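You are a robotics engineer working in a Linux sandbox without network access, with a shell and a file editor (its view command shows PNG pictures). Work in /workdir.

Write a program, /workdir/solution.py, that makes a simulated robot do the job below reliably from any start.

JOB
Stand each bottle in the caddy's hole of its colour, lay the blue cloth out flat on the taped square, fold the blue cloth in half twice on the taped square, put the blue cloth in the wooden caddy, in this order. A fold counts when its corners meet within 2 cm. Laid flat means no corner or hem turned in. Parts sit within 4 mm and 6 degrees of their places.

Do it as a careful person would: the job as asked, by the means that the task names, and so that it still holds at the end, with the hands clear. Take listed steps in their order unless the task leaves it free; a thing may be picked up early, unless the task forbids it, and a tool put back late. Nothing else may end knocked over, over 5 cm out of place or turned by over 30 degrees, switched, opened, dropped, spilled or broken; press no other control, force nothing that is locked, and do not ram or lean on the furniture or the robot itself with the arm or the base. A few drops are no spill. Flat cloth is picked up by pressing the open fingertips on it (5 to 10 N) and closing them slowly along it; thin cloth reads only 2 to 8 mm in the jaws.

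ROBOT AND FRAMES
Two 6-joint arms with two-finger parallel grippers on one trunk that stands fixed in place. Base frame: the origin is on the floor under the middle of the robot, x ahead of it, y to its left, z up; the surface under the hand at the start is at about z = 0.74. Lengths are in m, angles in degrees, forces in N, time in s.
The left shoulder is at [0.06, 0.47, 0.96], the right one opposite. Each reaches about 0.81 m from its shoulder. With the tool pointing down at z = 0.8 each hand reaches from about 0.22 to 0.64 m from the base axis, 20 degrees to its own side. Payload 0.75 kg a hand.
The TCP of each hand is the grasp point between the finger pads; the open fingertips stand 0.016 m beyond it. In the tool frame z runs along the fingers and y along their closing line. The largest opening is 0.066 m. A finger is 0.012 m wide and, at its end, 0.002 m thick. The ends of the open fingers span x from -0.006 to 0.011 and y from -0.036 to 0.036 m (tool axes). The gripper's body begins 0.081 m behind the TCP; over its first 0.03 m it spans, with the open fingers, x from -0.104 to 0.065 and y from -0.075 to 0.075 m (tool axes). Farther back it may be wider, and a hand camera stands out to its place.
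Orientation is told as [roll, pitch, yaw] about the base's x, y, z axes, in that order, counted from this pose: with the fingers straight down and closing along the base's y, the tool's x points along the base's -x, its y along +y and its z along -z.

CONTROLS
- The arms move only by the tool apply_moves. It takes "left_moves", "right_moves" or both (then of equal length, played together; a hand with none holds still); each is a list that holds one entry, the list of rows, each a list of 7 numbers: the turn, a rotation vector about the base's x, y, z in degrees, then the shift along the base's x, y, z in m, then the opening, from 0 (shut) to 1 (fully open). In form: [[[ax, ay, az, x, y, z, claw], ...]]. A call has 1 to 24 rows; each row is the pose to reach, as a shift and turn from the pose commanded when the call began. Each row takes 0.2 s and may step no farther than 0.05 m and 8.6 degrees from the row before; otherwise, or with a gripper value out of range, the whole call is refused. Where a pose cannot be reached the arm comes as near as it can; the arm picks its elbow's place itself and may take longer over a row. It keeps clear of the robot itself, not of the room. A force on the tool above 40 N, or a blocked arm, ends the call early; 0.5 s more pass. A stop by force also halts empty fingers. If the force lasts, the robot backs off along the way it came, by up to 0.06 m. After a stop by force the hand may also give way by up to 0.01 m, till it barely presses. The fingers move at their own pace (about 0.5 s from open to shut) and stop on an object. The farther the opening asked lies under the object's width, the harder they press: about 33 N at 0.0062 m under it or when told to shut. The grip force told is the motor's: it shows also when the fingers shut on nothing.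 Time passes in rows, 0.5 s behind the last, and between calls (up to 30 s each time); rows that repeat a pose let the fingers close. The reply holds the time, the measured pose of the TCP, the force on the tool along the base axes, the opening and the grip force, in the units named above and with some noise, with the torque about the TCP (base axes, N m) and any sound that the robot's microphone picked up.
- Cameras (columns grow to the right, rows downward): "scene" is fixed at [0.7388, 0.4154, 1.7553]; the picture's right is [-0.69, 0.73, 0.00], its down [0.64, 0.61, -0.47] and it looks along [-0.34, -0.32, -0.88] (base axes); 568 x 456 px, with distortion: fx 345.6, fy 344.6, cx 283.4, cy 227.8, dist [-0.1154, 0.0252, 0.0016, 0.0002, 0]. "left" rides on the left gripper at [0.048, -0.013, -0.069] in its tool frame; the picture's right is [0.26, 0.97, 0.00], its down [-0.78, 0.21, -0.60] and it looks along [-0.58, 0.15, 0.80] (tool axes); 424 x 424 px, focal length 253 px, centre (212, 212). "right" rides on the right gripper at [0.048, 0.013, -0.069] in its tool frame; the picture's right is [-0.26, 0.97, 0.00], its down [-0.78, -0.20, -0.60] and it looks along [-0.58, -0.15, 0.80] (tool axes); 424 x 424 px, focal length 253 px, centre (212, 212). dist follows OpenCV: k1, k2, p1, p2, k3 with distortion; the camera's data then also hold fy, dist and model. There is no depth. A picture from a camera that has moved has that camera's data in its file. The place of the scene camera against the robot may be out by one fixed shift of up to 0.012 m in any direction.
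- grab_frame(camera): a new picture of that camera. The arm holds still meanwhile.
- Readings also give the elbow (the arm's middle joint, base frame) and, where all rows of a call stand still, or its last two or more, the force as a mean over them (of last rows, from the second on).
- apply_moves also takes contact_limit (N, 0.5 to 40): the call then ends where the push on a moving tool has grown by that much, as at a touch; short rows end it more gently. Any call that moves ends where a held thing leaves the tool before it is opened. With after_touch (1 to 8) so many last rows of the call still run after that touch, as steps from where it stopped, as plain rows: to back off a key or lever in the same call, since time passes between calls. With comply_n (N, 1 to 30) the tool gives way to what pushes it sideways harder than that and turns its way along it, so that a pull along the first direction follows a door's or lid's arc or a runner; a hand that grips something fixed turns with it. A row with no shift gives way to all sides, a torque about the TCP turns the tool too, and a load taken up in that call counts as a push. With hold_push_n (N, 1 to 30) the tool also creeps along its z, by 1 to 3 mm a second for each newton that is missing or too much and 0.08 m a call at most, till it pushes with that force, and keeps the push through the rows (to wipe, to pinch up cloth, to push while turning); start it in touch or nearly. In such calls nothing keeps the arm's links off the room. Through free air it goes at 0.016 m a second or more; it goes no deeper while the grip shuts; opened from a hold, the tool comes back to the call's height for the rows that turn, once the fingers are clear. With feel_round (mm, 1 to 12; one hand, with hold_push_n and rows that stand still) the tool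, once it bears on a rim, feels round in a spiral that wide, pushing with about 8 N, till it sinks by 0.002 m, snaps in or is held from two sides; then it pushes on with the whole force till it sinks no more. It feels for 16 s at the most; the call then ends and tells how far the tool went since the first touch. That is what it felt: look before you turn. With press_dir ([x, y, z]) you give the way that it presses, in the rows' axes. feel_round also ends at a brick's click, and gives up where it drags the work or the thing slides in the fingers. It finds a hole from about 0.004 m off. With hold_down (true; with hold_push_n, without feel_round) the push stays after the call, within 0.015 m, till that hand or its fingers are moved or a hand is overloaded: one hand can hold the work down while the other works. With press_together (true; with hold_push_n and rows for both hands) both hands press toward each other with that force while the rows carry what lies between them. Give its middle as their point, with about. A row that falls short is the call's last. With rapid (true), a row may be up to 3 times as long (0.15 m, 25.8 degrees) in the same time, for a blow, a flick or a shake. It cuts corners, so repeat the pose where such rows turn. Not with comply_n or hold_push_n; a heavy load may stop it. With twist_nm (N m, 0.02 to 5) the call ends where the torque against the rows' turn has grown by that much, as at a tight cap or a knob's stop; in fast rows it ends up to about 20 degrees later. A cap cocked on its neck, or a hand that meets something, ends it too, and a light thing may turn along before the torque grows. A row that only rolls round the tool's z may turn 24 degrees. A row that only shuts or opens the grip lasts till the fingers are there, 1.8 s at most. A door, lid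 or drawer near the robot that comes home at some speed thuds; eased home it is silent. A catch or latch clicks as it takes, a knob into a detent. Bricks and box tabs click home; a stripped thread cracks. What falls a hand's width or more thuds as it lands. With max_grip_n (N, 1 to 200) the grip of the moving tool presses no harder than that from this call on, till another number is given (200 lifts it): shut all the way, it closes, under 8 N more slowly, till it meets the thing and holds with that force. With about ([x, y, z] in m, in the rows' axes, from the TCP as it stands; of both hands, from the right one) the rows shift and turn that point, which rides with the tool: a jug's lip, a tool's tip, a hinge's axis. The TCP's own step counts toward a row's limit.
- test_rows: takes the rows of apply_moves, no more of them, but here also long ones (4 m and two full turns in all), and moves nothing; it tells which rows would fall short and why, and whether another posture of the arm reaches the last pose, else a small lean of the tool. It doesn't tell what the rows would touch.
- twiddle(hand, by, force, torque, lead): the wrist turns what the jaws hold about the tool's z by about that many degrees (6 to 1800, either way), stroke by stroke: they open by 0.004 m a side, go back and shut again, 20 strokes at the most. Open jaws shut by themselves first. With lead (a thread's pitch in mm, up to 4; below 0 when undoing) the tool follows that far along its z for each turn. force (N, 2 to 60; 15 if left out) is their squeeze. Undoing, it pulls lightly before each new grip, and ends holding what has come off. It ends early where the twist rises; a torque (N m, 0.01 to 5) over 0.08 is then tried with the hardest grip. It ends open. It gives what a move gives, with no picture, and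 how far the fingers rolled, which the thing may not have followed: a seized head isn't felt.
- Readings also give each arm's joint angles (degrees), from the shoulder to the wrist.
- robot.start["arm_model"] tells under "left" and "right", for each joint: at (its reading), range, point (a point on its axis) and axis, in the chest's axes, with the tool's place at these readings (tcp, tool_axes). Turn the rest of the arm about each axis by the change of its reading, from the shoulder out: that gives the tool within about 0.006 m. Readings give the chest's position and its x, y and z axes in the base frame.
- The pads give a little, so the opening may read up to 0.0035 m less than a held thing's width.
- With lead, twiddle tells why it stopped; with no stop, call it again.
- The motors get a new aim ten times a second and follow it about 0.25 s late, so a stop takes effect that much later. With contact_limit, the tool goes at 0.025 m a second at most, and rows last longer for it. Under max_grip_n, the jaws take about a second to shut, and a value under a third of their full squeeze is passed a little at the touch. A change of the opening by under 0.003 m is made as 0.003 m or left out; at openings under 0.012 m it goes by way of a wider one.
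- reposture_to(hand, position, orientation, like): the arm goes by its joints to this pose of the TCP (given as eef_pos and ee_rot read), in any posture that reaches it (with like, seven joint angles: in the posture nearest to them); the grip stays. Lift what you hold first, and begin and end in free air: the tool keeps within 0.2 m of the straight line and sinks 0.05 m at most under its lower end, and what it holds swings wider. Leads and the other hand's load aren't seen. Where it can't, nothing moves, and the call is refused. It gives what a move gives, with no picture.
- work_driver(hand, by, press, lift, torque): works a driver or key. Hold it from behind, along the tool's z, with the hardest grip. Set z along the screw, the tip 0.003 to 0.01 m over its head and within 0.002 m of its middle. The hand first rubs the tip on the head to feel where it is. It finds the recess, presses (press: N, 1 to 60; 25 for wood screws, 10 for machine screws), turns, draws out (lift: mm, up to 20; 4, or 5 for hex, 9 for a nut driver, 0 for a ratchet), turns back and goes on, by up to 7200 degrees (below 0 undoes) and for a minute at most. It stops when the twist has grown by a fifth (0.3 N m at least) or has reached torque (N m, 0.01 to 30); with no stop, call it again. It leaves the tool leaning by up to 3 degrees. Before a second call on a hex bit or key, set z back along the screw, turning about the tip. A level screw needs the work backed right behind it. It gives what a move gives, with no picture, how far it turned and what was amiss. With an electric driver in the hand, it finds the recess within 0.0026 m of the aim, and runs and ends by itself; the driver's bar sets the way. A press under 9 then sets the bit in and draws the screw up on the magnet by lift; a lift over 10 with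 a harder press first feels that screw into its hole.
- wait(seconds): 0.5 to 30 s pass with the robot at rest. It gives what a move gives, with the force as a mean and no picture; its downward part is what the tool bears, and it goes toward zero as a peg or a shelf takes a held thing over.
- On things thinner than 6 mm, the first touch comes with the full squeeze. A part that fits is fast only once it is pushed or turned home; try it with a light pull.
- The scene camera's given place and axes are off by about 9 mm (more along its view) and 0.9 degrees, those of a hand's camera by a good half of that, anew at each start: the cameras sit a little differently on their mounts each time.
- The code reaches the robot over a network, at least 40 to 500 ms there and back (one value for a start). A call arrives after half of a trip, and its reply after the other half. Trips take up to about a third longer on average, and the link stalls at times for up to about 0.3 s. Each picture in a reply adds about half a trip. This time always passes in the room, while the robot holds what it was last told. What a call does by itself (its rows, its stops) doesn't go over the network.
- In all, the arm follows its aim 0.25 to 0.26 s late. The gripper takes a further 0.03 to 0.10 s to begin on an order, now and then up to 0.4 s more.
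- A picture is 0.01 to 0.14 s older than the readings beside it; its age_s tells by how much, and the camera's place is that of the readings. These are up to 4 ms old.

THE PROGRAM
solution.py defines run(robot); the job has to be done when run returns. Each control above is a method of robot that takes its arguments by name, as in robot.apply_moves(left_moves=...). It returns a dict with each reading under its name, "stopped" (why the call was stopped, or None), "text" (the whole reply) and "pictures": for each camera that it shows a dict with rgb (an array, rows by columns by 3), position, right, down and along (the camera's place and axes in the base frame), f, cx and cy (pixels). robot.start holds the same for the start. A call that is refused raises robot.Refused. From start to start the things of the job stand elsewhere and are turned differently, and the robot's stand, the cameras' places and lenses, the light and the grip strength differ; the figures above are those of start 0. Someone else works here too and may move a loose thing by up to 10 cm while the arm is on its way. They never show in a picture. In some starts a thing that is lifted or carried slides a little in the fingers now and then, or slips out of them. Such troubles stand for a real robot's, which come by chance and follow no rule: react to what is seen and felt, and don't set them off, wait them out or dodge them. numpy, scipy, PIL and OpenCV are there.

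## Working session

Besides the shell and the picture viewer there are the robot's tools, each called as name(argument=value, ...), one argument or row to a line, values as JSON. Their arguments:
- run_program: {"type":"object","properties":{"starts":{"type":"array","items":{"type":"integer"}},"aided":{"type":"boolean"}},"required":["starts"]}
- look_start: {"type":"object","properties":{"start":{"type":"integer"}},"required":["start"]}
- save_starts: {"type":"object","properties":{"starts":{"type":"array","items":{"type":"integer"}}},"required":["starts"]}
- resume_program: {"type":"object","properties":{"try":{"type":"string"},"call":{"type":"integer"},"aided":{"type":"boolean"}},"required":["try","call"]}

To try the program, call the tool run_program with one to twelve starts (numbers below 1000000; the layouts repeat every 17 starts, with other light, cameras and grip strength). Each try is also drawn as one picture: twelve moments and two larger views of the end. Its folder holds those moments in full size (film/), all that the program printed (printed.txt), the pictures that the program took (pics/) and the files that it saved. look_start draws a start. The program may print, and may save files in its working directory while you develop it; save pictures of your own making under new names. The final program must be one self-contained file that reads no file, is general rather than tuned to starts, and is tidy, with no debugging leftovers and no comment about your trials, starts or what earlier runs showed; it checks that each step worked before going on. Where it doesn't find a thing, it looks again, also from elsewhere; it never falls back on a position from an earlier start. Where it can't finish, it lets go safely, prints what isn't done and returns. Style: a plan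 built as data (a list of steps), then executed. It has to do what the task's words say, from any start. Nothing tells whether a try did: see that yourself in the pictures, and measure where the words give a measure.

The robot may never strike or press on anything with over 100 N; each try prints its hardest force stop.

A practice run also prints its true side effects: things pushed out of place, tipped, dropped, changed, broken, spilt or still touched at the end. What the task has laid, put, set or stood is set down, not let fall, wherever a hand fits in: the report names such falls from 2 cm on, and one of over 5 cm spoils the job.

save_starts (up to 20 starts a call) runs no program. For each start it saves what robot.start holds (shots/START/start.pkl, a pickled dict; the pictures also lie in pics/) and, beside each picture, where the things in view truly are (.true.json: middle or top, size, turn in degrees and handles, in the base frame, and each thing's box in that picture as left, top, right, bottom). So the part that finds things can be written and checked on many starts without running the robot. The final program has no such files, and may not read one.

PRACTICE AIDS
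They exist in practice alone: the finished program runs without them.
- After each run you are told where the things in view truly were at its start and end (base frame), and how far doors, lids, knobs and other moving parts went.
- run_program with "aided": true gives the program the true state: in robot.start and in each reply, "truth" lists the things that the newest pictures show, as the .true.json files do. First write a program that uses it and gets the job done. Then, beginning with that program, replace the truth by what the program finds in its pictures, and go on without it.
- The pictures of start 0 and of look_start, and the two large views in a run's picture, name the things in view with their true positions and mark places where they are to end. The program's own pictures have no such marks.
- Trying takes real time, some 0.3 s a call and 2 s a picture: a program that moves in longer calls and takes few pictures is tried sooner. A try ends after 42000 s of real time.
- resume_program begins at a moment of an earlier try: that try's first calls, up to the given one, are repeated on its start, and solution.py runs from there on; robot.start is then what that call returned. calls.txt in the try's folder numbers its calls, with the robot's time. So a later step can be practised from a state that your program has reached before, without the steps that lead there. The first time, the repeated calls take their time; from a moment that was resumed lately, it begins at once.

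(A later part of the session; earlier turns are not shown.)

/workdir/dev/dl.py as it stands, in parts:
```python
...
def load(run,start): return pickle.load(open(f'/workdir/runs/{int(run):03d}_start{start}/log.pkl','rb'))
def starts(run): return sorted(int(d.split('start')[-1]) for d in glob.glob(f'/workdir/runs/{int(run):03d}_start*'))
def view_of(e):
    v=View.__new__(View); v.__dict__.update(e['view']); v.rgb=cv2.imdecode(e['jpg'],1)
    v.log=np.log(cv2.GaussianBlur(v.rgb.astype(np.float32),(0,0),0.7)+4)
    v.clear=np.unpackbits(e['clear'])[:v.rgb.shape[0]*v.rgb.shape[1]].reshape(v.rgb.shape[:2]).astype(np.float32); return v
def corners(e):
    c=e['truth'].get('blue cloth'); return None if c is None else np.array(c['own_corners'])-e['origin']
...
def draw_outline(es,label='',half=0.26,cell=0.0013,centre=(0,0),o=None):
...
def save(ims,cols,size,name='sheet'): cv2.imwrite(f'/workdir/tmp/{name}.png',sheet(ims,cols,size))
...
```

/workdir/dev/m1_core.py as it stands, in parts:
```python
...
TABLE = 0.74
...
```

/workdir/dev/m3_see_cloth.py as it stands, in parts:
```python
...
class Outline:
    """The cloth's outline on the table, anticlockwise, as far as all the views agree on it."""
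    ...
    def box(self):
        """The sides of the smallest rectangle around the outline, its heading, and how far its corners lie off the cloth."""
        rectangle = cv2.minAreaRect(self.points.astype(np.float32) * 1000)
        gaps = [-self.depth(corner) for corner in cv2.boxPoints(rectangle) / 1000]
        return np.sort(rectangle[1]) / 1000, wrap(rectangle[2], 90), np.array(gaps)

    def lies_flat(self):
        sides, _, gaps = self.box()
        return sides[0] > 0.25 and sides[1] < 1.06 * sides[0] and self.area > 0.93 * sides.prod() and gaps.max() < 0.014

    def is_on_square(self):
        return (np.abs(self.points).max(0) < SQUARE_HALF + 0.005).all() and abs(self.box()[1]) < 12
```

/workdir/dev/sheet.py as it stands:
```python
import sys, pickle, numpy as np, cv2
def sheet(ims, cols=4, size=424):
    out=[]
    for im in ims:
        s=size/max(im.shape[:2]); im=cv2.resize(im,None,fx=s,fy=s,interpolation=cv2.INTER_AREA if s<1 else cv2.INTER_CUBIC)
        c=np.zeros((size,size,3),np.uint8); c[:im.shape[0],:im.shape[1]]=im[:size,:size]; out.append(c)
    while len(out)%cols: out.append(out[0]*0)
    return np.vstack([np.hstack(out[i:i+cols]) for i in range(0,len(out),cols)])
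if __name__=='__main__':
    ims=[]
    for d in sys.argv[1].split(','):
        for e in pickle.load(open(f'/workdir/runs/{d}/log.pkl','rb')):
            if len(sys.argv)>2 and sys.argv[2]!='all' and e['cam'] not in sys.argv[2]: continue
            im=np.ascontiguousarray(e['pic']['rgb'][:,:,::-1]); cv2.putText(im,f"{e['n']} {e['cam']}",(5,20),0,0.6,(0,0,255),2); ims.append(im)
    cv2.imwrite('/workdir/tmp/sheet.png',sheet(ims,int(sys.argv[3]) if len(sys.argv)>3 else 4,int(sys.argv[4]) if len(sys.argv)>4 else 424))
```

View /workdir/tmp/sheet.png

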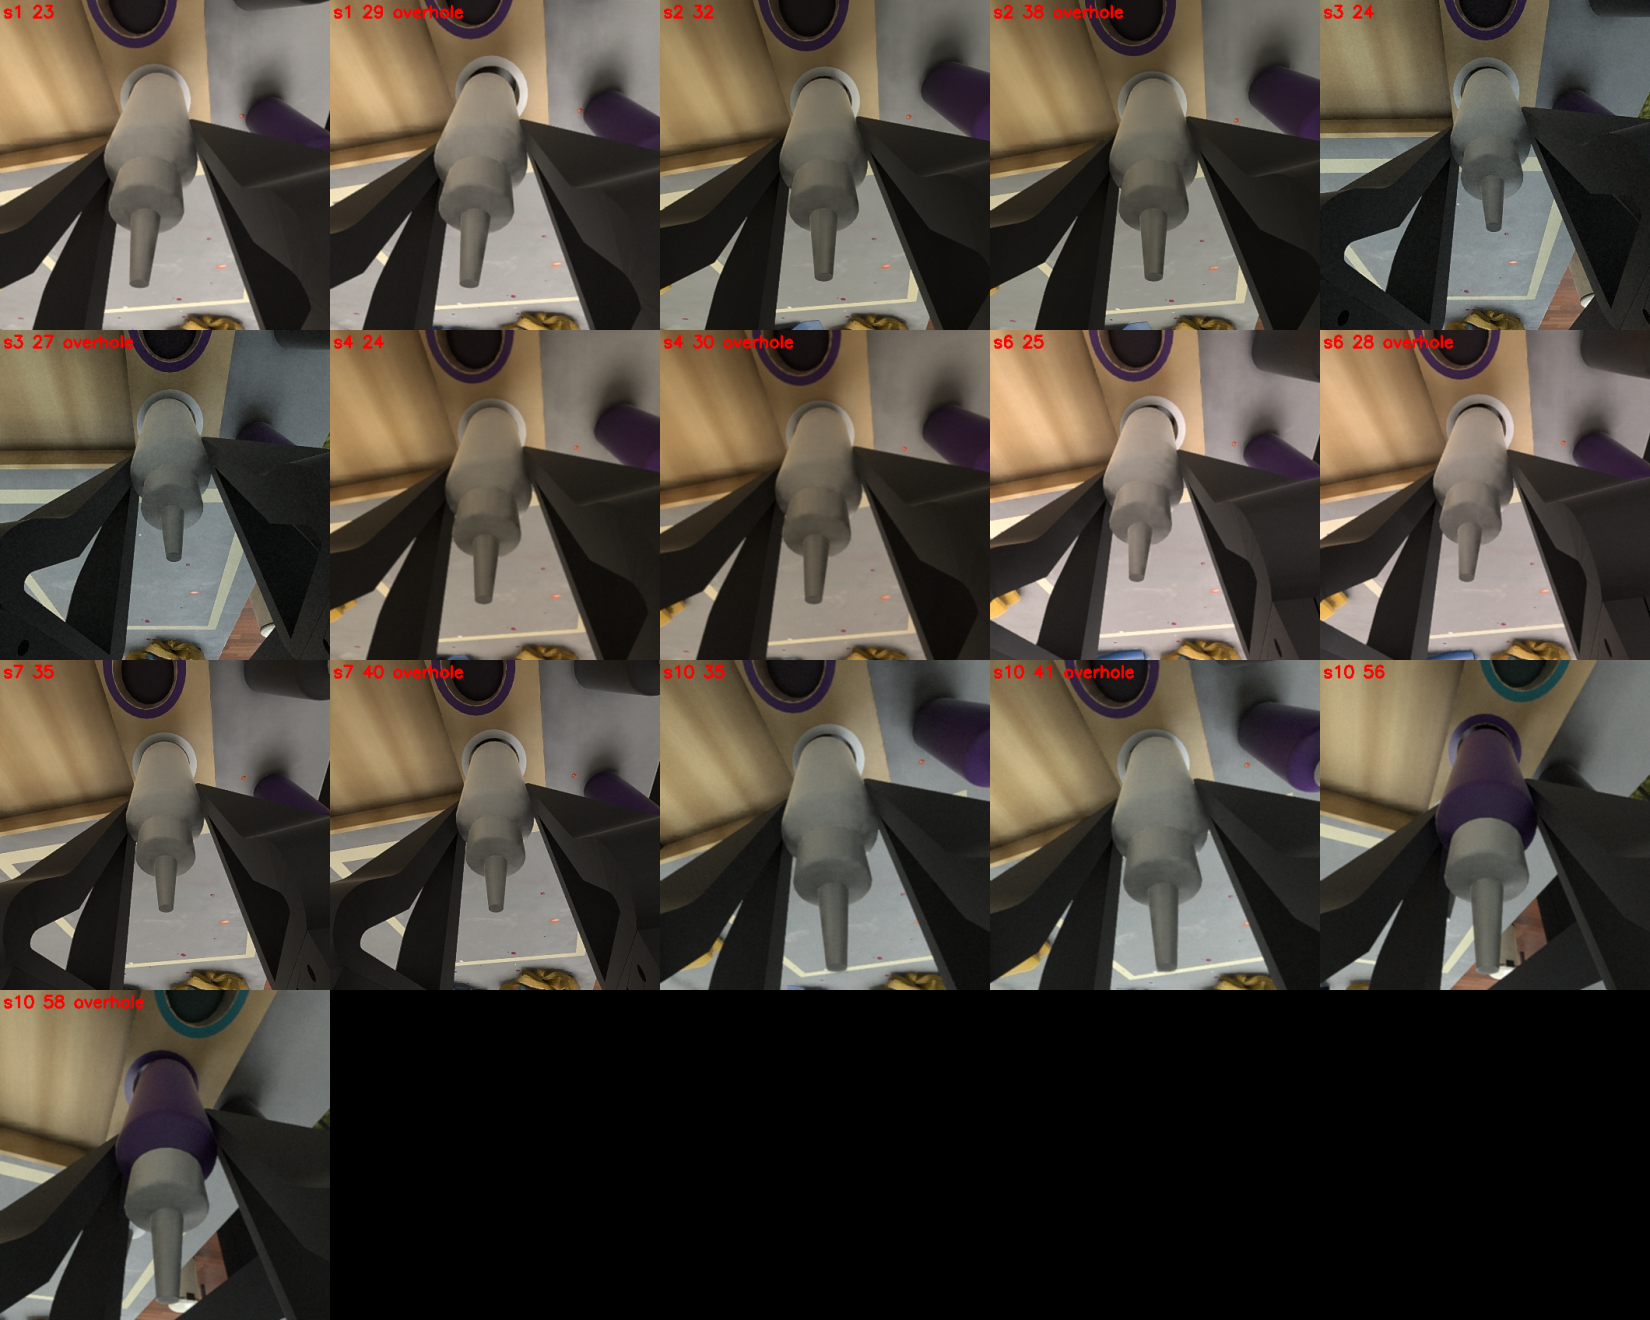

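```bash
cd /workdir/dev; cat m3_see_cloth.py m5_cloth.py
```

```text
# ---------------------------------------------------------------- seeing the cloth

STRIDE = 0.002


def blueness(view):
    """Per pixel: about 1 on the blue cloth, 0 or less on the table and the other things."""
    red, green, blue = np.moveaxis(view.log - view.grey, -1, 0)
    return np.minimum(blue - red, 2.6 * (blue - green))


def side_of(points):
    """The line through a stretch of outline, its direction from first to last, and how much it wavers."""
    line = fit_line(points)
    way = np.array([line[1], -line[0]])
    return line, way * np.sign(way @ (points[-1] - points[0]) + 1e-12), float(np.std(points @ line[:2]))


class Vertex:
    """A pointed place of an outline, with the ways along its two sides."""

    def __init__(self, points, index):
        self.index = index
        sides = [side_of(points[(index + sign * np.arange(3, 18)) % len(points)]) for sign in (-1, 1)]
        self.ways = np.array([side[1] for side in sides])
        self.angle = (heading(self.ways[0]) - heading(self.ways[1])) % 360
        self.outward = -along(heading(self.ways[1]) + self.angle / 2)
        self.apex = crossing(sides[0][0], sides[1][0])
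        self.blunt = float(np.linalg.norm(points - self.apex, axis=1).min())
        self.waver = sides[0][2] + sides[1][2]
        self.place = self.apex if self.blunt < 0.005 else points[index]

    @property
    def unlike_corner(self):
        """Below about 2 for a corner of the cloth that lies free."""
        return abs(self.angle - 88) / 15 + max(0.0, self.blunt - 0.0015) / 0.0015 + self.waver / 0.0012


class Outline:
    """The cloth's outline on the table, anticlockwise, as far as all the views agree on it."""

    def __init__(self, views, centre=(0.0, 0.0), reach=0.32):
        cell = reach / 250
        run = np.arange(-250, 251) * cell
        places = at(np.asarray(centre)[:2] + np.stack(np.meshgrid(run, run), -1), 0.002)
        blue = np.full(places.shape[:2], np.inf)
        for view in views:
            shade, clear = np.moveaxis(view.sample(np.dstack([blueness(view), view.clear]), places), -1, 0)
            blue = np.where(clear > 0.99, np.minimum(blue, shade), blue)
        unseen = np.isinf(blue)
        unseen[[0, -1]] = unseen[:, [0, -1]] = True
        mask = cv2.morphologyEx((~unseen & (blue > 0.27)).astype(np.uint8), cv2.MORPH_CLOSE, np.ones((3, 3), np.uint8))
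        contours = cv2.findContours(mask, cv2.RETR_EXTERNAL, cv2.CHAIN_APPROX_NONE)[0]
        contour = max(contours, key=cv2.contourArea, default=None)
        self.area = 0.0 if contour is None else cv2.contourArea(contour) * cell ** 2
        self.found, self.vertices = self.area > 0.0008, []
        if not self.found:
            return
        moments = cv2.moments(contour)
        self.centre = places[0, 0, :2] + cell * np.array([moments["m10"], moments["m01"]]) / moments["m00"]
        ring = gaussian_filter1d(contour[::-1, 0].astype(float), 0.0012 / cell, axis=0, mode="wrap")
        lengths = np.r_[0, np.cumsum(np.linalg.norm(np.diff(ring, axis=0), axis=1))] * cell
        ring = np.stack([np.interp(np.arange(0, lengths[-1], STRIDE), lengths, column) for column in ring.T], -1)
        self.points = places[0, 0, :2] + cell * ring
        self.true_edge = read_pixels(cv2.dilate(unseen.astype(np.float32), np.ones((5, 5), np.uint8)), ring) < 0.01
        back, on = np.roll(self.points, 10, 0) - self.points, np.roll(self.points, -10, 0) - self.points
        angles = np.degrees(np.arctan2(back[:, 1], back[:, 0]) - np.arctan2(on[:, 1], on[:, 0])) % 360
        pointed = (angles < 145) & (angles == minimum_filter1d(angles, 19, mode="wrap"))
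        pointed &= minimum_filter1d(self.true_edge, 21, mode="wrap")
        self.vertices = [Vertex(self.points, index) for index in np.flatnonzero(pointed)]

    def depth(self, place):
        """How far a place lies inside the outline; below zero outside it."""
        return cv2.pointPolygonTest(self.points.astype(np.float32) * 1000, tuple(1000 * float(x) for x in place[:2]), True) / 1000

    def hems(self):
        """(doubt, corner, corner) for the pairs of vertices that may be the two ends of one hem, anticlockwise."""
        found = []
        for first, second in permutations(self.vertices, 2):
            chord = second.place - first.place
            aims = [abs(wrap(heading(first.ways[1]) - heading(chord))), abs(wrap(heading(second.ways[0]) - heading(-chord)))]
            short = max(0.0, 0.255 - np.linalg.norm(chord)) + 2 * max(0.0, np.linalg.norm(chord) - 0.275)
            flaws = sorted(min(vertex.unlike_corner, 5.0) for vertex in (first, second))
            doubt = sum(aims) / 15 + short / 0.012 + flaws[0] + flaws[1] / 2
            if doubt < 7.5:
                found.append((doubt, first, second))
        return found

    def four_corners(self):
        """The near right, far right, far left and near left vertex."""
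        if len(self.vertices) < 4:
            raise Trouble("the cloth shows no four corners")
        return [max(self.vertices, key=lambda vertex: vertex.place @ along(angle)) for angle in (225, 315, 45, 135)]

    def box(self):
        """The sides of the smallest rectangle around the outline, its heading, and how far its corners lie off the cloth."""
        rectangle = cv2.minAreaRect(self.points.astype(np.float32) * 1000)
        gaps = [-self.depth(corner) for corner in cv2.boxPoints(rectangle) / 1000]
        return np.sort(rectangle[1]) / 1000, wrap(rectangle[2], 90), np.array(gaps)

    def lies_flat(self):
        sides, _, gaps = self.box()
        return sides[0] > 0.25 and sides[1] < 1.06 * sides[0] and self.area > 0.93 * sides.prod() and gaps.max() < 0.014

    def is_on_square(self):
        return (np.abs(self.points).max(0) < SQUARE_HALF + 0.005).all() and abs(self.box()[1]) < 12
# ---------------------------------------------------------------- handling the cloth

CLOTH = 0.265
TUNE = dict(bite=0.03, tip_bite=0.035, inset=0.016, press=7.0, roll=2.0, rows=6, drop=0.005, wipe=0.0, fold_wipe=0.0, fold_drop=0.008,
            shoulder=True, stretch_from=0.24, fold2_shift=0.0)
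HOVER, HANG = 0.09, 0.37
AHEAD = np.array([1.0, 0.0])


def overlooking(hand):
    return to([-0.08, SIDE[hand] * 0.21, TABLE + 0.35], tool(-SIDE[hand] * 90, 10), 1.0)


class Pinch:
    """A way to take the cloth's edge: one fingertip on the table beside it, the other bite inside it."""

    def __init__(self, arm, edge, outward, bite, sense, lean):
        self.arm, self.hand, self.edge, self.outward, self.bite = arm, arm.name, edge, outward, bite
        self.sense, self.lean, self.opening = sense, lean, min(JAW, bite + 0.02)
        self.yaw = heading(outward) - 90 * sense
        self.R = exp_rot(np.cross(UP, [*outward, 0]) * np.radians(TUNE["roll"])) @ tool(self.yaw, lean)
        self.vertex = None

    @property
    def place(self):
        return self.edge + self.outward * (self.opening / 2 - self.bite)

    @cached_property
    def shape(self):
        return hand_shape(at(self.place), self.R, self.opening)

    @property
    def awkwardness(self):
        return abs(self.lean) / 20 + max(0.0, abs(wrap(self.yaw - self.arm.facing(self.place))) - 100) / 40

    def facing(self, way, lean=0.0):
        """The hand's axes with the held edge turned to lead the given way."""
        return tool(heading(way) - 90 * self.sense, lean)


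class Cloth:
    """Both hands' work on the cloth."""

    def __init__(self, rig, bottles):
        self.rig, self.bottles, self.arms = rig, bottles, rig.arms
        self.chance = np.random.default_rng(0)

    # Looking.

    def survey(self):
        self.rig.move(leg(**{hand: overlooking(hand) for hand in HANDS}), leg(rows=2, left=to(), right=to()))
        outline = Outline([self.rig.look(hand) for hand in HANDS])
        report_cloth(outline)  #dev
        return outline

    def aim_anew(self, pinch):
        """Corrects a pinch by a look from close above; gives whether the cloth's edge is still there."""
        near = Outline([self.rig.look(pinch.hand)], pinch.place, 0.16)
        if not near.found:
            return False
        if pinch.vertex is not None:
            same = [v for v in near.vertices if dist(v.place, pinch.vertex.place) < 0.018 and v.outward @ pinch.vertex.outward > 0.8]
            if same:
                shift = min((v.place - pinch.vertex.place for v in same), key=np.linalg.norm)
                pinch.edge = pinch.edge + shift
                say("   vertex shift", pinch.hand, np.round(shift * 1000, 1))  #dev
                return True
        steps = np.arange(0.025, -0.025, -0.001)
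        inside = [step for step in steps if near.depth(pinch.edge + step * pinch.outward) > 0]
        say("   edge shift", pinch.hand, inside[:1])  #dev
        if not inside or inside[0] == steps[0]:
            return False
        pinch.edge = pinch.edge + inside[0] * pinch.outward
        return True

    # Pinching.

    def pinches(self, hand, edge, outward, bite, senses=(1, -1), vertex=None):
        """The pinches at an edge that the arm can make clear of the caddy and its bottles."""
        found = []
        for sense, lean in product(senses, (0, 8, 16, 24, 32, -8, -16)):
            pinch = Pinch(self.arms[hand], edge, outward, bite, sense, lean)
            pinch.vertex = vertex
            if all(pinch.arm.reaches(at(pinch.place, height), pinch.R) for height in (0, 0.04)) and self.is_clear(pinch.shape):
                found.append(pinch)
        return found

    def is_clear(self, shape):
        low = shape[shape[:, 2] < TABLE + RIM + 0.008]
        return self.bottles.clearance(shape) > 0.012 and not self.bottles.caddy.covers(low[:, :2], 0.008).any()

    def holds(self, hand):
        return self.arms[hand].opening > 0.0004

    def take(self, *pinches, look=True):
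        """Presses the open fingertips down, shuts them slowly and lifts a little; gives whether all hold."""
        rig, hands = self.rig, [pinch.hand for pinch in pinches]

        def at_height(height):
            return {pinch.hand: to(at(pinch.place, height), pinch.R, pinch.opening / JAW) for pinch in pinches}

        rig.move(leg(**{pinch.hand: to(at(pinch.place, HOVER), pinch.R, 1.0) for pinch in pinches}), leg(**{h: to() for h in hands}))
        if look and not all([self.aim_anew(pinch) for pinch in pinches]):
            return False
        rig.move(leg(0.03, **at_height(0.02)), leg(0.01, **at_height(0.008)))
        rig.settle(hands, 0.003)
        rig.move(leg(**at_height(0.001)), free=False)
        push = rig.press(hands, TUNE["press"])
        for pinch in pinches:
            pinch.start = pinch.arm.pose()[0][:2]
            rig.look(pinch.hand, "down")  #dev
        rig.move(leg(rows=TUNE["rows"], **{h: to(claw=0.0, press=push[h] + 1) for h in hands}),
                 leg(rows=2, **{h: to(press=push[h]) for h in hands}), free=False, max_grip_n=200)
        for pinch in pinches:
            pinch.grip = pinch.arm.pose()[0][:2]
            say("   shut", pinch.hand, "lean", pinch.lean, "off", np.round((pinch.start - pinch.place) * 1000, 1), "slid out", round((pinch.grip - pinch.start) @ pinch.outward * 1000, 1), "F", pinch.arm.force)  #dev
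        rig.move(leg(0.012, rows=2, **{pinch.hand: to(at(pinch.grip, 0.025)) for pinch in pinches}))
        for pinch in pinches:  #dev
            rig.look(pinch.hand, "up"); report_hold(pinch)  #dev
        return all(self.holds(hand) for hand in hands)

    def release(self, hands, way, wipe=0.0, opening=0.046):
        """Opens the hands with their trailing fingers at rest, strokes on by wipe, and lifts them off."""
        ends = {h: self.arms[h].aim[0] + np.r_[way, 0] * opening / 2 for h in hands}
        self.rig.move(leg(rows=3, **{h: to(ends[h], claw=opening / JAW) for h in hands}),
                      leg(0.012, rows=2, **{h: to(ends[h] + np.r_[way, 0] * wipe) for h in hands}),
                      leg(0.025, **{h: to(ends[h] + np.r_[way, 0] * wipe + HOVER * UP) for h in hands}), free=False)

    def put_down(self, *hands):
        """Sets down whatever the hands hold, where they are."""
        self.rig.move(leg(0.03, **{h: to(at(self.arms[h].aim[0], 0.015)) for h in hands}), free=False)
        self.release(hands, np.zeros(2))

    # Bringing it to the square.

    def fetch(self):
        """Takes the heap by its middle and lays it on the square."""
        rig, arm = self.rig, self.arms["left"]
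        heap = Outline([rig.look("scene")], (0.05, 0.1), 0.5)
        if not heap.found:
            raise Trouble("the blue cloth is not to be seen")
        for height in (0.22, 0.14):
            yaw = arm.facing(heap.centre)
            rig.move(leg(left=to(at(heap.centre, height), tool(yaw), 1.0), right=resting("right")), leg(left=to()))
            heap = Outline([rig.look("left")], heap.centre, 0.2)
            if not heap.found:
                return
        R = arm.eased(at(heap.centre, 0.03), tool(yaw))
        rig.move(leg(0.03, left=to(at(heap.centre, 0.03), R)), leg(0.012, left=to(at(heap.centre, 0.004))),
                 leg(rows=4, left=to(claw=0.0, press=2.0)), leg(rows=2, left=to(press=2.0)), free=False, max_grip_n=200)
        rig.move(leg(0.03, left=to(at(heap.centre, 0.28))), leg(left=to(at((-0.1, -0.05), 0.25), tool(-45))),
                 leg(0.035, left=to(at((0.03, 0.05), 0.05))), leg(0.03, left=to(at((0.07, 0.08), 0.025))))
        self.release(["left"], np.zeros(2))

    # Opening it up.

    def trail(self, pinch):
        """Lets the cloth hang from one hand and draws it out across the square; the other hand then looks."""
        hand, other, side = pinch.hand, OTHER[pinch.hand], SIDE[pinch.hand]
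        start, end = np.array([-0.19, -0.15 * side]), np.array([0.11, 0.17 * side])
        way = unit(end - start)
        R = tool(heading(way) - 90 * side)
        self.rig.move(leg(**{hand: to(at((pinch.grip + start) / 2, 0.25)), other: resting(other)}),
                      leg(**{hand: to(at(start, HANG), R)}), leg(rows=3, **{hand: to()}),
                      leg(0.035, **{hand: to(at(end - 0.11 * way, 0.04))}),
                      leg(0.03, **{hand: to(at(end, 0.02)), other: overlooking(other)}), leg(**{hand: to()}))
        outline = Outline([self.rig.look(other, "trail")]) if self.holds(hand) else None
        report_hold(pinch)  #dev
        return outline

    def tip_pinches(self, hand, vertex):
        """The pinches at a pointed place, each with how little it is liked."""
        found = []
        for turn in (0, -25, 25):
            outward = along(heading(vertex.outward) + turn)
            for pinch in self.pinches(hand, vertex.place, outward, TUNE["tip_bite"], vertex=vertex):
                found.append((pinch.awkwardness + abs(turn) / 25 + 1.5 * (pinch.sense != SIDE[hand]), pinch))
        return found

    def first_hold(self, outline):
        options = [(min(vertex.unlike_corner, 6.0) + cost / 2 + self.chance.random(), pinch)
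                   for vertex in sorted(outline.vertices, key=lambda v: v.unlike_corner)[:5]
                   for hand in HANDS for cost, pinch in self.tip_pinches(hand, vertex)]
        return min(options, key=lambda option: option[0], default=(0, None))[1]

    def second_hold(self, holder, outline):
        """Where the free hand takes the trailing cloth, and how long the trail is."""
        p, R = holder.pose()
        length = np.linalg.norm(outline.points - p[:2], axis=1).max()
        options = []
        for vertex in outline.vertices:
            span = dist(vertex.place, p[:2])
            if length > 0.315 and TUNE["shoulder"]:
                dislike = 30 * max(0.0, span - 0.29) + 100 * max(0.0, 0.23 - span) + min(vertex.unlike_corner, 4.0) / 2
            else:
                dislike = 60 * (length - span) + min(vertex.unlike_corner, 4.0) / 2
            if dislike < 6:
                options += [(dislike + cost / 3, pinch) for cost, pinch in self.tip_pinches(OTHER[holder.name], vertex)
                            if cdist(pinch.shape, hand_shape(p, R)).min() > 0.035]
        return min(options, key=lambda option: option[0], default=(0, None))[1], length

    def open_up(self, outline):
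        """Passes the cloth from hand to hand by its lowest tip till both hold it far apart, and lays it out."""
        held = self.first_hold(outline)
        if held is None:
            return self.fetch()
        say("OPEN UP", held.hand, np.round(held.edge, 3), round(held.vertex.unlike_corner, 1))  #dev
        self.rig.move(leg(**{OTHER[held.hand]: resting(OTHER[held.hand])}))
        if not self.take(held):
            return self.put_down(held.hand)
        for _ in range(4):
            outline = self.trail(held)
            second, length = self.second_hold(held.arm, outline) if outline and outline.found else (None, 0)
            say("TRAIL", round(length, 3), second and (np.round(second.edge, 3), round(dist(second.edge, held.arm.pose()[0][:2]), 3), round(second.vertex.angle), round(second.vertex.unlike_corner, 1)))  #dev
            if second is None:
                return self.put_down(held.hand)
            if not self.take(second):
                return self.put_down(*HANDS)
            if length > TUNE["stretch_from"]:
                return self.lay({held.hand: held, second.hand: second}, by_hem=False)
            self.release([held.hand], np.zeros(2))
            held = second
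        self.put_down(held.hand)

    def lay(self, pinches, by_hem):
        """Lets the cloth hang taut between both hands and draws it out on the square."""
        rig = self.rig
        grips = {h: self.arms[h].pose()[0][:2] for h in HANDS}
        width = dist(*grips.values())
        way = AHEAD * (np.sign(pinches["left"].outward[0]) if by_hem else 1)
        axes = {h: pinches[h].facing(way, 16) if by_hem else tool(0) for h in HANDS}

        def pair(advance, height):
            return {h: to(at(advance * way + [0, SIDE[h] * width / 2], height), axes[h]) for h in HANDS}

        middle = np.mean(list(grips.values()), 0)
        rig.move(leg(0.035, **{h: to(at(grips[h] - 0.03 * (grips[h] - middle), 0.14)) for h in HANDS}),
                 leg(**pair(-0.12, 0.3)), leg(**pair(-0.21, 0.28)))
        for _ in range(8):
            before = width
            width += 0.02
            rig.move(leg(rows=2, **pair(-0.21, 0.28)), free=False)
            reached = dist(*(self.arms[h].pose()[0] for h in HANDS))
            say("   stretch", round(width, 3), round(reached, 3), [self.arms[h].force.tolist() for h in HANDS], [self.arms[h].opening for h in HANDS])  #dev
            if reached < before - 0.002 or width > 0.36:
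                break
        width = reached - 0.002
        rig.look("scene", "hang"); rig.look("left", "hangl"); [report_hold(pinches[h]) for h in HANDS]  #dev
        end = CLOTH / 2 - TUNE["bite"] + (0.012 if way[0] < 0 else -0.012) if by_hem else 0.11
        rig.move(leg(rows=2, **pair(-0.21, 0.28)), leg(0.03, **pair(end - 0.07, 0.04)), leg(0.02, **pair(end - 0.01, 0.015)),
                 leg(0.01, **pair(end, TUNE["drop"])), free=False)
        show(rig, "laid"); [rig.look(h, "laid") for h in HANDS]  #dev
        self.release(HANDS, way if by_hem else np.zeros(2), TUNE["wipe"] if by_hem else 0.0)

    def hem_pinches(self, right, left, outward):
        """The best two pinches for the hem between two corners, with how little they are liked; or None."""
        options = []
        for hand, corner, other in (("left", left, right), ("right", right, left)):
            inward = unit(other.place - corner.place)
            sense = 1 if wrap(heading(outward) - heading(inward)) > 0 else -1
            options.append(self.pinches(hand, corner.place + TUNE["inset"] * inward, outward, TUNE["bite"], [sense], corner))
        pairs = [(sum(abs(pinch.lean - 16) / 30 for pinch in pair), pair) for pair in product(*options)
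                 if cdist(pair[0].shape, pair[1].shape).min() > 0.045]
        return min(pairs, key=lambda option: option[0], default=None)

    def spread(self, outline):
        """Takes the cloth by the ends of one hem and lays it out; gives whether there was such a hem to take."""
        options = []
        for doubt, first, second in outline.hems():
            outward = along(heading(second.place - first.place) - 90)
            right, left = sorted((first, second), key=lambda vertex: vertex.place[1])
            best = self.hem_pinches(right, left, outward) if abs(outward[0]) > 0.2 else None
            say("  hem", round(doubt, 1), np.round(first.place, 3), np.round(second.place, 3), best and (round(best[0], 1), [p.lean for p in best[1]]))  #dev
            if best:
                options.append((doubt + best[0] + self.chance.random(), best[1]))
        if not options:
            return False
        pair = min(options, key=lambda option: option[0])[1]
        say("SPREAD", [np.round(p.edge, 3) for p in pair])  #dev
        if self.take(*pair):
            self.lay({pinch.hand: pinch for pinch in pair}, by_hem=True)
        else:
            self.put_down(*HANDS)
        return True

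    def lay_flat(self):
        spreads = 0
        for _ in range(TUNE.get("rounds", 12)):
            outline = self.survey()
            if not outline.found or np.abs(outline.centre).max() > SQUARE_HALF.min():
                self.fetch()
            elif outline.lies_flat() and outline.is_on_square():
                return
            elif spreads < 3 and self.spread(outline):
                spreads += 1
            else:
                spreads = 0
                self.open_up(outline)
        raise Trouble("the cloth does not come to lie flat")

    # Folding.

    def turn_over(self, pinches, targets):
        """Carries held edges in an arc to lie on the targets, and lets go."""
        way = -unit(sum(pinch.outward for pinch in pinches))
        ends = {}
        for pinch, target in zip(pinches, targets):
            dragged = pinch.opening / 2 + (pinch.grip - pinch.start) @ pinch.outward
            ends[pinch.hand] = target + pinch.outward * (dragged + pinch.bite)
        rise = np.mean([dist(pinch.grip, ends[pinch.hand]) for pinch in pinches]) / 2
        stations = ((0.2, 0.52 * rise), (0.5, 0.9 * rise), (0.8, 0.52 * rise), (0.97, 0.022))
        self.rig.move(*(leg(0.025, **{p.hand: to(at(p.grip + share * (ends[p.hand] - p.grip), height)) for p in pinches})
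                        for share, height in stations))
        [self.rig.look(p.hand, "over") for p in pinches]; say("   corners", cloth_mm())  #dev
        self.rig.move(leg(0.01, **{p.hand: to(at(ends[p.hand], TUNE["fold_drop"])) for p in pinches}), free=False)
        show(self.rig, "set"); [self.rig.look(p.hand, "set") for p in pinches]; say("   corners", cloth_mm())  #dev
        self.release([pinch.hand for pinch in pinches], way, TUNE["fold_wipe"])

    def fold_once(self):
        near_right, far_right, far_left, near_left = self.survey().four_corners()
        best = self.hem_pinches(far_right, far_left, along(heading(far_left.place - far_right.place) - 90))
        if best is None:
            raise Trouble("the far corners are out of reach")
        if not self.take(*best[1]):
            self.put_down(*HANDS)
            return
        inward = TUNE["inset"] * unit(near_right.place - near_left.place)
        self.turn_over(best[1], (near_left.place + inward, near_right.place - inward))

    def fold_twice(self):
        near_right, far_right, far_left, near_left = self.survey().four_corners()
        share = 0.5 - TUNE["fold2_shift"]
        edge, target = (near.place + share * (far.place - near.place) for near, far in ((near_left, far_left), (near_right, far_right)))
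        pinch = min(self.pinches("left", edge, unit(edge - target), TUNE["bite"], [1]), key=lambda option: option.awkwardness)
        self.rig.move(leg(right=resting("right")))
        if not self.take(pinch):
            self.put_down("left")
            return
        self.turn_over([pinch], [target])

    def stow(self):
        near_right, far_right, far_left, near_left = self.survey().four_corners()
        caddy, edge = self.bottles.caddy, (near_left.place + far_left.place) / 2
        outward = along(heading(far_left.place - near_left.place) + 90)
        pinch = min(self.pinches("right", edge, outward, TUNE["bite"], [1]), key=lambda option: option.awkwardness)
        self.rig.move(leg(left=resting("left")))
        if not self.take(pinch):
            self.put_down("right")
            return
        way = along(caddy.yaw + 90)
        R, end = pinch.facing(way, -5), caddy.tray + way * (CLOTH / 4 - pinch.bite + 0.005)
        self.rig.move(leg(0.03, right=to(at(pinch.grip + [0.05, -0.04], 0.13))),
                      leg(0.03, right=to(at((caddy.tray[0] + 0.03, -0.15), 0.19), R)),
                      leg(0.03, right=to(at(end - 0.15 * way, 0.19))), leg(rows=3, right=to()))
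        self.rig.look("scene", "hang"); say("   corners", cloth_mm())  #dev
        self.rig.move(leg(0.02, right=to(at(end - 0.14 * way, CADDY_FLOOR + 0.125))),
                      leg(0.02, right=to(at(end - 0.02 * way, CADDY_FLOOR + 0.025))),
                      leg(0.01, right=to(at(end, CADDY_FLOOR + 0.008))), free=False)
        self.release(["right"], way, opening=0.036)
```

```bash
cd /workdir; for k in 0 1 2 3 4 5 6 7 8 9 10 11; do echo "== $k"; grep -E "SURVEY|OPEN UP|TRAIL|SPREAD|STOPPED|Trouble:|real sec" runs/007_start$k/out.txt | awk '/SURVEY/{f=1} f' | sed -E 's/^\[([0-9]+) t=([0-9]+)\.[0-9]\]/\1/; s/SURVEY open ([0-9.]+) .*area ([0-9.]+).*/S \1 a\2/; s/OPEN UP (left|right) \[.*\] /OU \1 /; s/SPREAD.*/SPREAD/; s/TRAIL ([0-9.]+) \(array.*\]\), /T \1 /; s/STOPPED.*: (the held thing|.{10}).*/STOP \1/' | tr '\n' ';' | cut -c1-900; echo; done
```

```text
== 0
78 S 0.31 a0.14;90 S 0.32 a0.3;90 OU right 0.9;103 T 0.311 0.313, 91, 1.8);125 S 0.47 a0.43;125 OU right 1.5;139 T 0.337 0.273, 129, 3.3);161 S 0.66 a0.63;161 SPREAD;186 S 0.94 a0.92;186 SPREAD;197 STOP the held thing;211 S 0.95 a0.91;211 SPREAD;238 S 0.97 a0.95;238 OU left 0.9;252 T 0.334 0.251, 106, 1.8);265 STOP the held thing;<run_path>.Trouble: the cloth does not come to lie flat;275 real seconds 2836;

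== 1
81 S 0.3 a0.01;93 S 0.31 a0.27;93 OU left 2.1;108 T 0.319 0.254, 101, 1.8);131 S 0.66 a0.63;131 SPREAD;141 STOP the held thing;142 STOP the held thing;149 S 0.65 a0.63;149 SPREAD;179 S 0.72 a0.69;179 OU left 1.3;192 T 0.302 0.304, 86, 3.8);215 S 0.51 a0.48;215 OU right 4.2;228 T 0.213 0.213, 11, 46.0);243 TRAIL 0.415 None;248 S 0.37 a0.33;248 OU right 3.1;261 T 0.244 0.244, 51, 6.8);<run_path>.Trouble: the cloth does not come to lie flat;281 real seconds 3231;

== 2
104 S 0.42 a0.13;116 S 0.31 a0.28;116 OU left 2.2;129 T 0.243 0.244, 91, 0.9);151 S 0.64 a0.63;151 SPREAD;175 S 0.97 a0.94;175 SPREAD;193 STOP the held thing;206 S 0.46 a0.4;206 OU right 2.5;219 T 0.258 0.261, 98, 2.5);244 S 0.37 a0.35;244 OU right 1.6;259 S 0.4 a0.38;259 OU right 1.9;<run_path>.Trouble: the cloth does not come to lie flat;271 real seconds 2584;

== 3
79 S 0.35 a0.09;91 S 0.32 a0.29;91 OU right 1.8;106 S 0.37 a0.36;106 OU right 1.1;120 T 0.301 0.304, 92, 1.3);145 S 0.8 a0.78;145 SPREAD;173 S 0.98 a0.96;173 SPREAD;200 S 0.99 a0.97;200 SPREAD;226 S 0.98 a0.96;226 OU left 0.7;241 T 0.318 0.318, 96, 1.2);<run_path>.Trouble: the cloth does not come to lie flat;260 real seconds 2939;

== 4
106 S 0.31 a0.06;118 S 0.28 a0.25;118 OU left 3.4;131 T 0.244 0.247, 91, 1.2);157 S 0.53 a0.49;157 SPREAD;182 S 0.99 a0.95;182 SPREAD;200 STOP the held thing;213 S 0.65 a0.69;225 S 0.62 a0.67;237 S 0.43 a0.41;237 OU right 3.1;251 T 0.315 0.319, 88, 2.0);<run_path>.Trouble: the cloth does not come to lie flat;271 real seconds 2690;

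== 5
92 S 0.39 a0.17;104 S 0.35 a0.3;104 OU left 2.0;117 T 0.31 0.31, 47, 6.7);139 S 0.52 a0.49;139 SPREAD;164 S 0.81 a0.77;164 SPREAD;190 S 0.95 a0.94;190 SPREAD;214 S 0.89 a0.86;214 OU left 1.0;227 T 0.288 0.283, 76, 4.0);251 S 0.68 a0.66;251 SPREAD;<run_path>.Trouble: the cloth does not come to lie flat;273 real seconds 2741;

== 6
80 S 0.28 a0.1;92 S 0.28 a0.23;92 OU left 3.0;105 T 0.289 0.292, 89, 1.4);131 S 0.69 a0.68;131 SPREAD;156 S 0.96 a0.95;156 SPREAD;167 STOP the held thing;174 S 0.98 a0.96;174 SPREAD;198 S 0.98 a0.96;198 OU left 1.7;211 T 0.322 0.325, 97, 1.4);233 S 0.5 a0.46;233 OU right 1.2;248 TRAIL 0.428 None;<run_path>.Trouble: the cloth does not come to lie flat;250 real seconds 2465;

== 7
110 S 0.28 a0.04;122 S 0.22 a0.18;122 OU left 2.4;135 T 0.228 0.23, 94, 2.1);149 T 0.26 0.263, 87, 1.4);173 S 0.35 a0.32;173 OU right 2.8;188 TRAIL 0.183 None;193 S 0.39 a0.36;193 OU right 4.2;207 STOP the arm wa;208 TRAIL 0.434 None;213 S 0.28 a0.14;213 OU right 1.3;219 STOP the arm wa;233 S 0.28 a0.23;233 SPREAD;257 S 0.29 a0.24;257 SPREAD;<run_path>.Trouble: the cloth does not come to lie flat;278 real seconds 2387;

== 8
88 S 0.37 a0.08;100 S 0.27 a0.24;100 OU left 2.0;113 T 0.248 0.251, 91, 1.8);138 S 0.64 a0.62;138 SPREAD;161 S 0.92 a0.89;161 SPREAD;180 STOP the held thing;194 S 0.46 a0.45;206 S 0.46 a0.45;212 STOP the arm wa;218 S 0.46 a0.46;<run_path>.Trouble: the cloth does not come to lie flat;229 real seconds 2416;

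== 9
64 S 0.31 a0.06;76 S 0.25 a0.24;76 OU left 2.2;89 T 0.26 0.262, 92, 1.6);114 S 0.39 a0.36;114 OU right 3.1;127 T 0.277 0.277, 45, 10.4);150 S 0.5 a0.46;150 OU right 3.2;163 T 0.286 0.285, 49, 11.3);187 S 0.57 a0.52;187 SPREAD;211 S 0.98 a0.94;211 SPREAD;236 S 0.97 a0.94;236 SPREAD;<run_path>.Trouble: the cloth does not come to lie flat;258 real seconds 2973;

== 10
122 S 0.3 a0.1;134 S 0.3 a0.27;134 OU left 2.1;147 T 0.261 0.264, 88, 1.6);172 S 0.52 a0.51;172 SPREAD;197 S 0.97 a0.94;197 SPREAD;207 STOP the held thing;221 S 1.0 a0.97;221 SPREAD;240 STOP the held thing;251 S 0.5 a0.49;251 OU right 1.7;264 T 0.292 0.295, 110, 4.8);290 S 0.65 a0.63;290 SPREAD;<run_path>.Trouble: the cloth does not come to lie flat;311 real seconds 2792;

== 11
92 S 0.32 a0.06;104 S 0.24 a0.2;104 OU left 1.8;117 T 0.24 0.244, 82, 2.4);143 S 0.46 a0.46;143 OU left 1.7;158 T 0.306 0.308, 90, 0.9);180 S 0.49 a0.46;180 OU left 2.1;195 T 0.229 0.231, 60, 2.3);208 T 0.289 0.289, 138, 4.0);220 STOP the held thing;221 STOP the held thing;231 S 0.36 a0.33;243 S 0.3 a0.25;243 OU left 0.9;256 T 0.25 0.247, 94, 2.2);279 S 0.68 a0.65;279 SPREAD;290 STOP the held thing;<run_path>.Trouble: the cloth does not come to lie flat;302 real seconds 3945;
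```

```bash
cd /workdir; cat > dev/t21.py <<'E'
from dl import *
run=int(sys.argv[1]); ims=[]; N=int(sys.argv[3]) if len(sys.argv)>3 else 7
for s in sys.argv[2].split(','):
    L=load(run,s); row=[]
    for i,e in enumerate(L):
        if e['tag']=='surveyl': row.append(draw_outline([e,L[i+1]],f's{s}',half=0.24,cell=0.0012))
    row=row[:N]; ims+=row+[np.zeros((9,9,3),np.uint8)]*(N-len(row))
save(ims,N,int(1900/N))
E
python3 dev/t21.py 7 0,1,2,3,4,5
```

```text
(no output)
```

View /workdir/tmp/sheet.png

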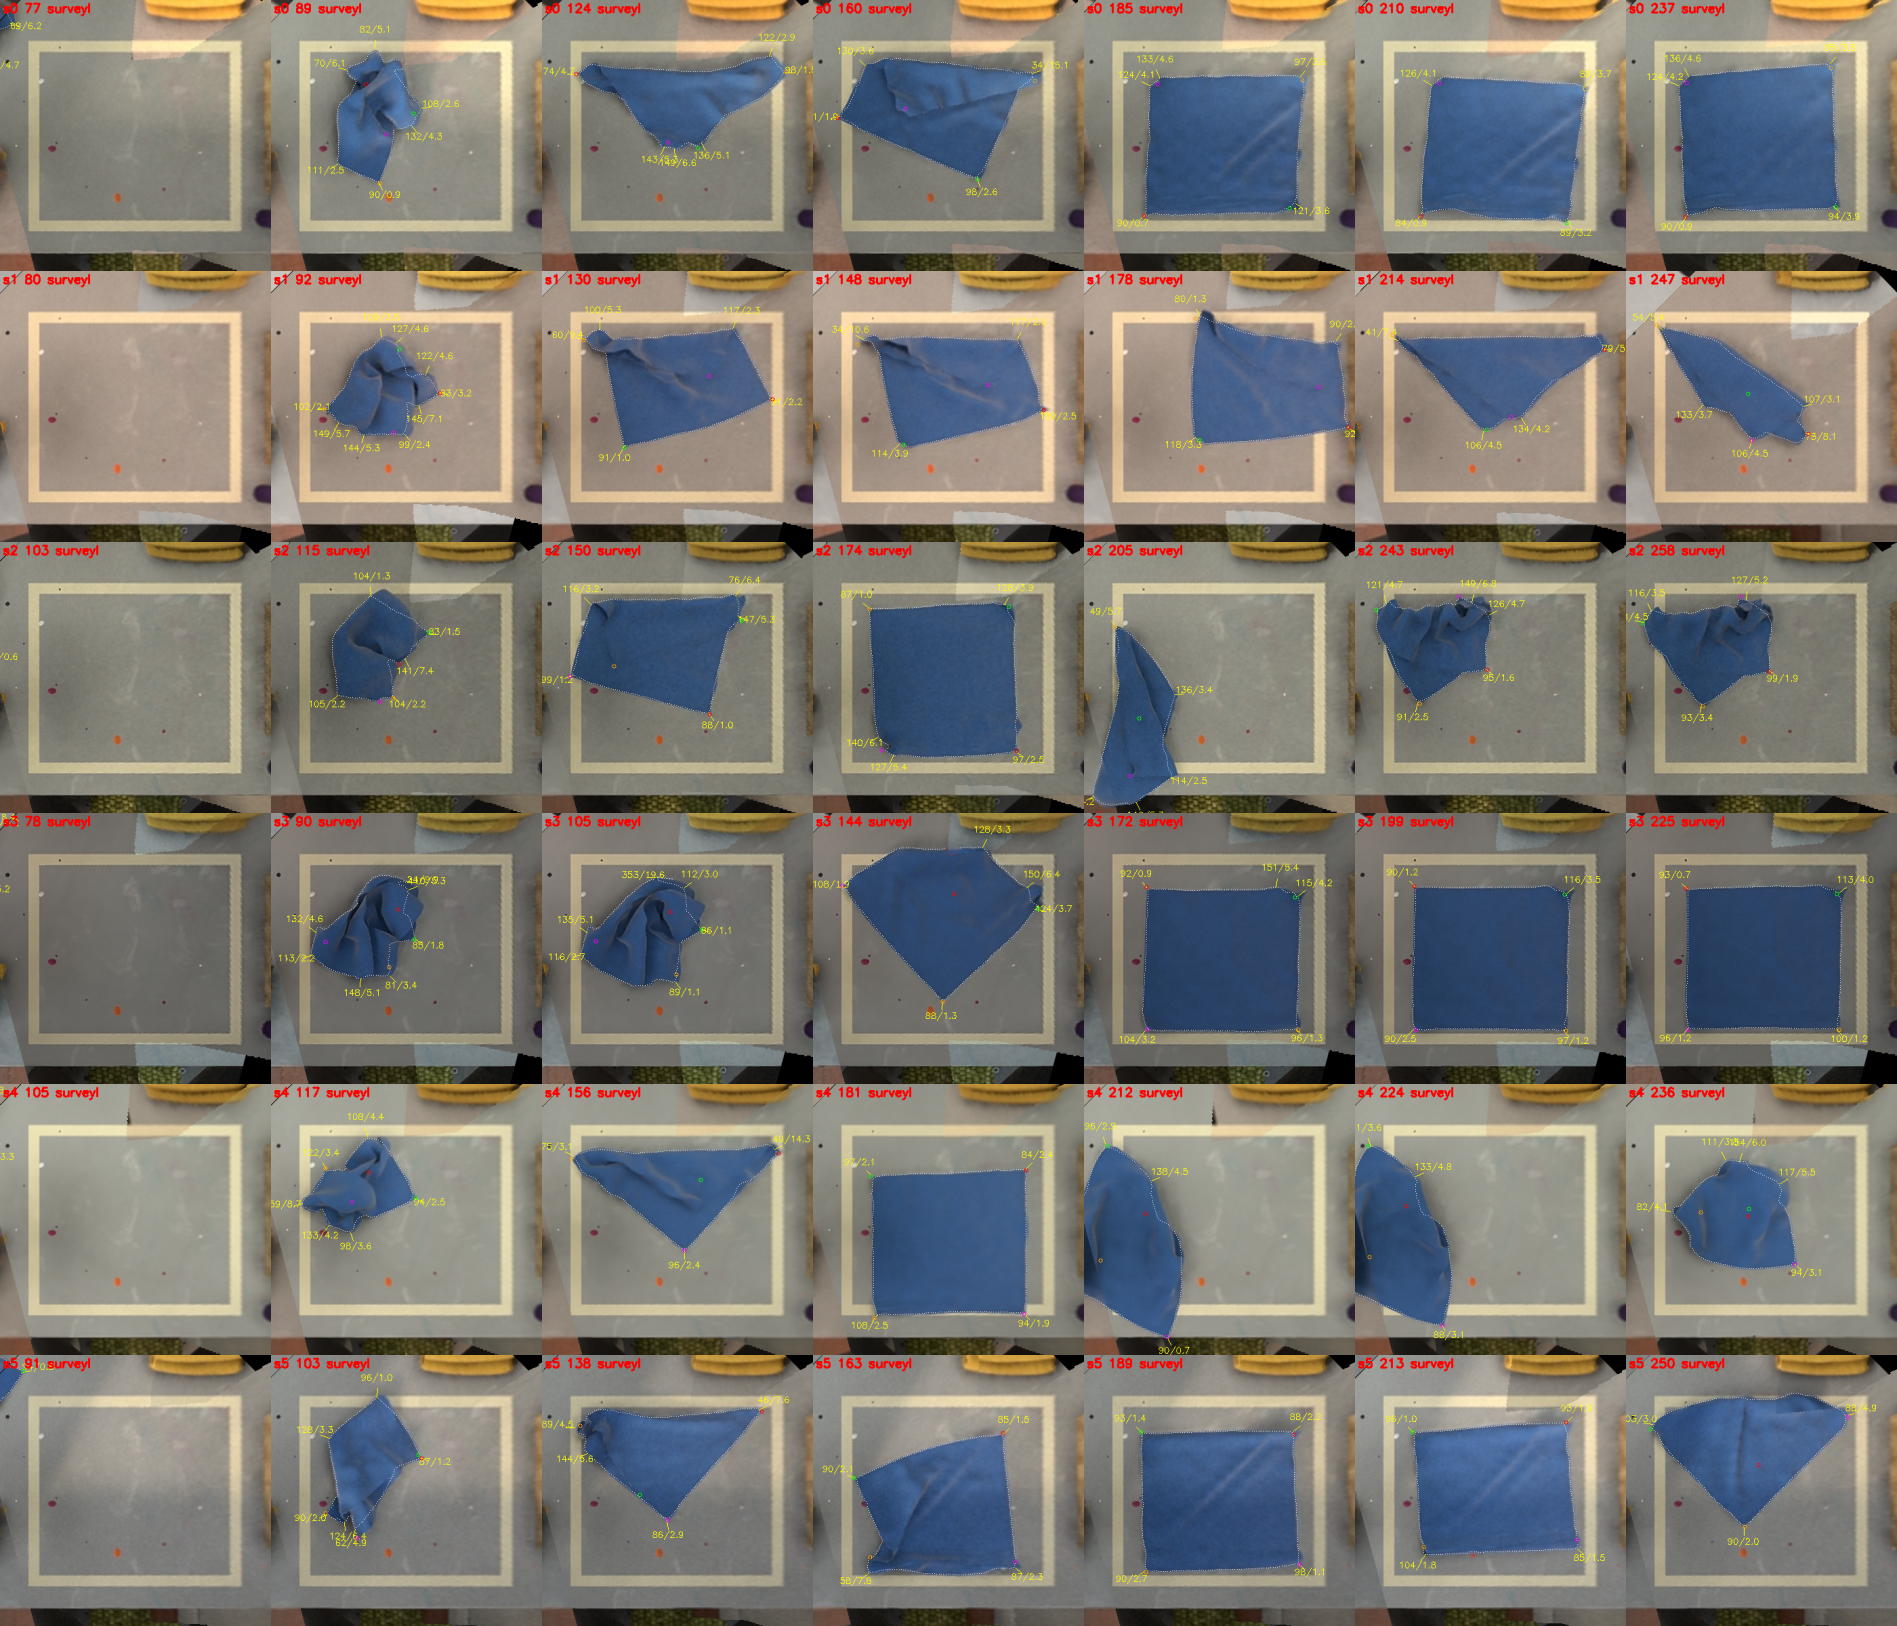

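```bash
cd /workdir; cat > dev/t22.py <<'E'
from dl import *
run=int(sys.argv[1]); ims=[]; first=True
for s in starts(run):
    L=load(run,s)
    for i,e in enumerate(L):
        if e['tag']=='surveyl' and e['truth']['blue cloth']['lies_open']>0.93:
            if first: print(e['truth']['blue cloth']); first=False
            o=Outline([view_of(e),view_of(L[i+1])]); C=corners(L[i+1]); sides,ang,gaps=o.box()
            ts=[np.linalg.norm(C[a]-C[b]) for a,b in ((0,1),(1,2),(2,3),(3,0))]
            print(s,e['n'],e['truth']['blue cloth']['lies_open'],'true sides',np.round(np.array(ts)*1000).astype(int),'z',np.round((C[:,2]-TABLE)*1000).astype(int),'| box',np.round(sides*1000).astype(int),round(ang),'gaps',np.round(gaps*1000).astype(int),'fill',round(o.area/sides.prod(),3),'area',round(o.area/.265**2,3),o.lies_flat(),o.is_on_square())
E
python3 dev/t22.py 7
```

```text
{'name': 'blue cloth', 'centre': [0.413, -0.007, 0.743], 'corners': [[0.31, -0.133, 0.752], [0.53, -0.147, 0.753], [0.519, 0.123, 0.748], [0.29, 0.134, 0.748]], 'top_z': 0.761, 'own_corners': [[0.29, 0.134, 0.748], [0.303, -0.124, 0.761], [0.53, -0.147, 0.753], [0.523, 0.11, 0.755]], 'lies_open': 0.94}
0 185 0.94 true sides [259 228 257 234] z [ 8 21 13 15] | box [247 281] 0 gaps [ 1 27  7 20] fill 0.93 area 0.92 False True
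0 210 0.95 true sides [258 239 258 237] z [ 4  2 13 15] | box [248 277] -4 gaps [18  7 18  5] fill 0.934 area 0.914 False True
0 237 0.97 true sides [267 246 257 237] z [ 9 12 13 15] | box [256 274] 3 gaps [ 5 10  8 21] fill 0.953 area 0.953 False True
2 174 0.97 true sides [255 247 251 239] z [ 7 10  5 14] | box [256 270] 2 gaps [24 12 15  4] fill 0.95 area 0.936 False True
3 172 0.98 true sides [264 236 268 251] z [ 1 23  3  1] | box [257 277] -1 gaps [ 7 15 10  9] fill 0.948 area 0.96 False True
3 199 0.99 true sides [267 242 267 255] z [ 1 23  2  1] | box [256 277] 0 gaps [ 7 15  8  5] fill 0.962 area 0.97 False True
3 225 0.98 true sides [269 242 267 250] z [ 1 23  2  1] | box [256 275] 0 gaps [ 6 15 11  4] fill 0.961 area 0.961 False True
4 181 0.99 true sides [274 250 266 254] z [5 1 6 6] | box [254 275] 1 gaps [ 6  9  3 12] fill 0.957 area 0.954 False False
5 189 0.95 true sides [272 248 272 230] z [1 1 1 2] | box [247 275] 2 gaps [8 6 7 7] fill 0.968 area 0.936 False True
6 155 0.96 true sides [263 249 263 249] z [1 1 8 1] | box [254 275] 0 gaps [12 16  9 12] fill 0.951 area 0.946 False True
6 173 0.98 true sides [268 252 264 243] z [1 1 8 6] | box [256 274] 2 gaps [11  7 14  9] fill 0.96 area 0.96 False True
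6 197 0.98 true sides [246 254 266 245] z [1 1 4 6] | box [256 273] 0 gaps [ 6 17 12  9] fill 0.959 area 0.956 False True
9 210 0.98 true sides [264 238 252 226] z [12 15  5  1] | box [252 276] 1 gaps [27  3 17  2] fill 0.944 area 0.938 False True
9 235 0.97 true sides [257 245 256 233] z [ 2 11  7  1] | box [253 273] 0 gaps [22  3 13  6] fill 0.955 area 0.939 False True
10 196 0.97 true sides [267 257 274 222] z [3 1 1 1] | box [254 272] 0 gaps [ 3  1 23  7] fill 0.959 area 0.942 False True
10 220 1.0 true sides [275 258 260 240] z [1 1 1 1] | box [256 275] 3 gaps [14  3  3 10] fill 0.97 area 0.972 False True
```

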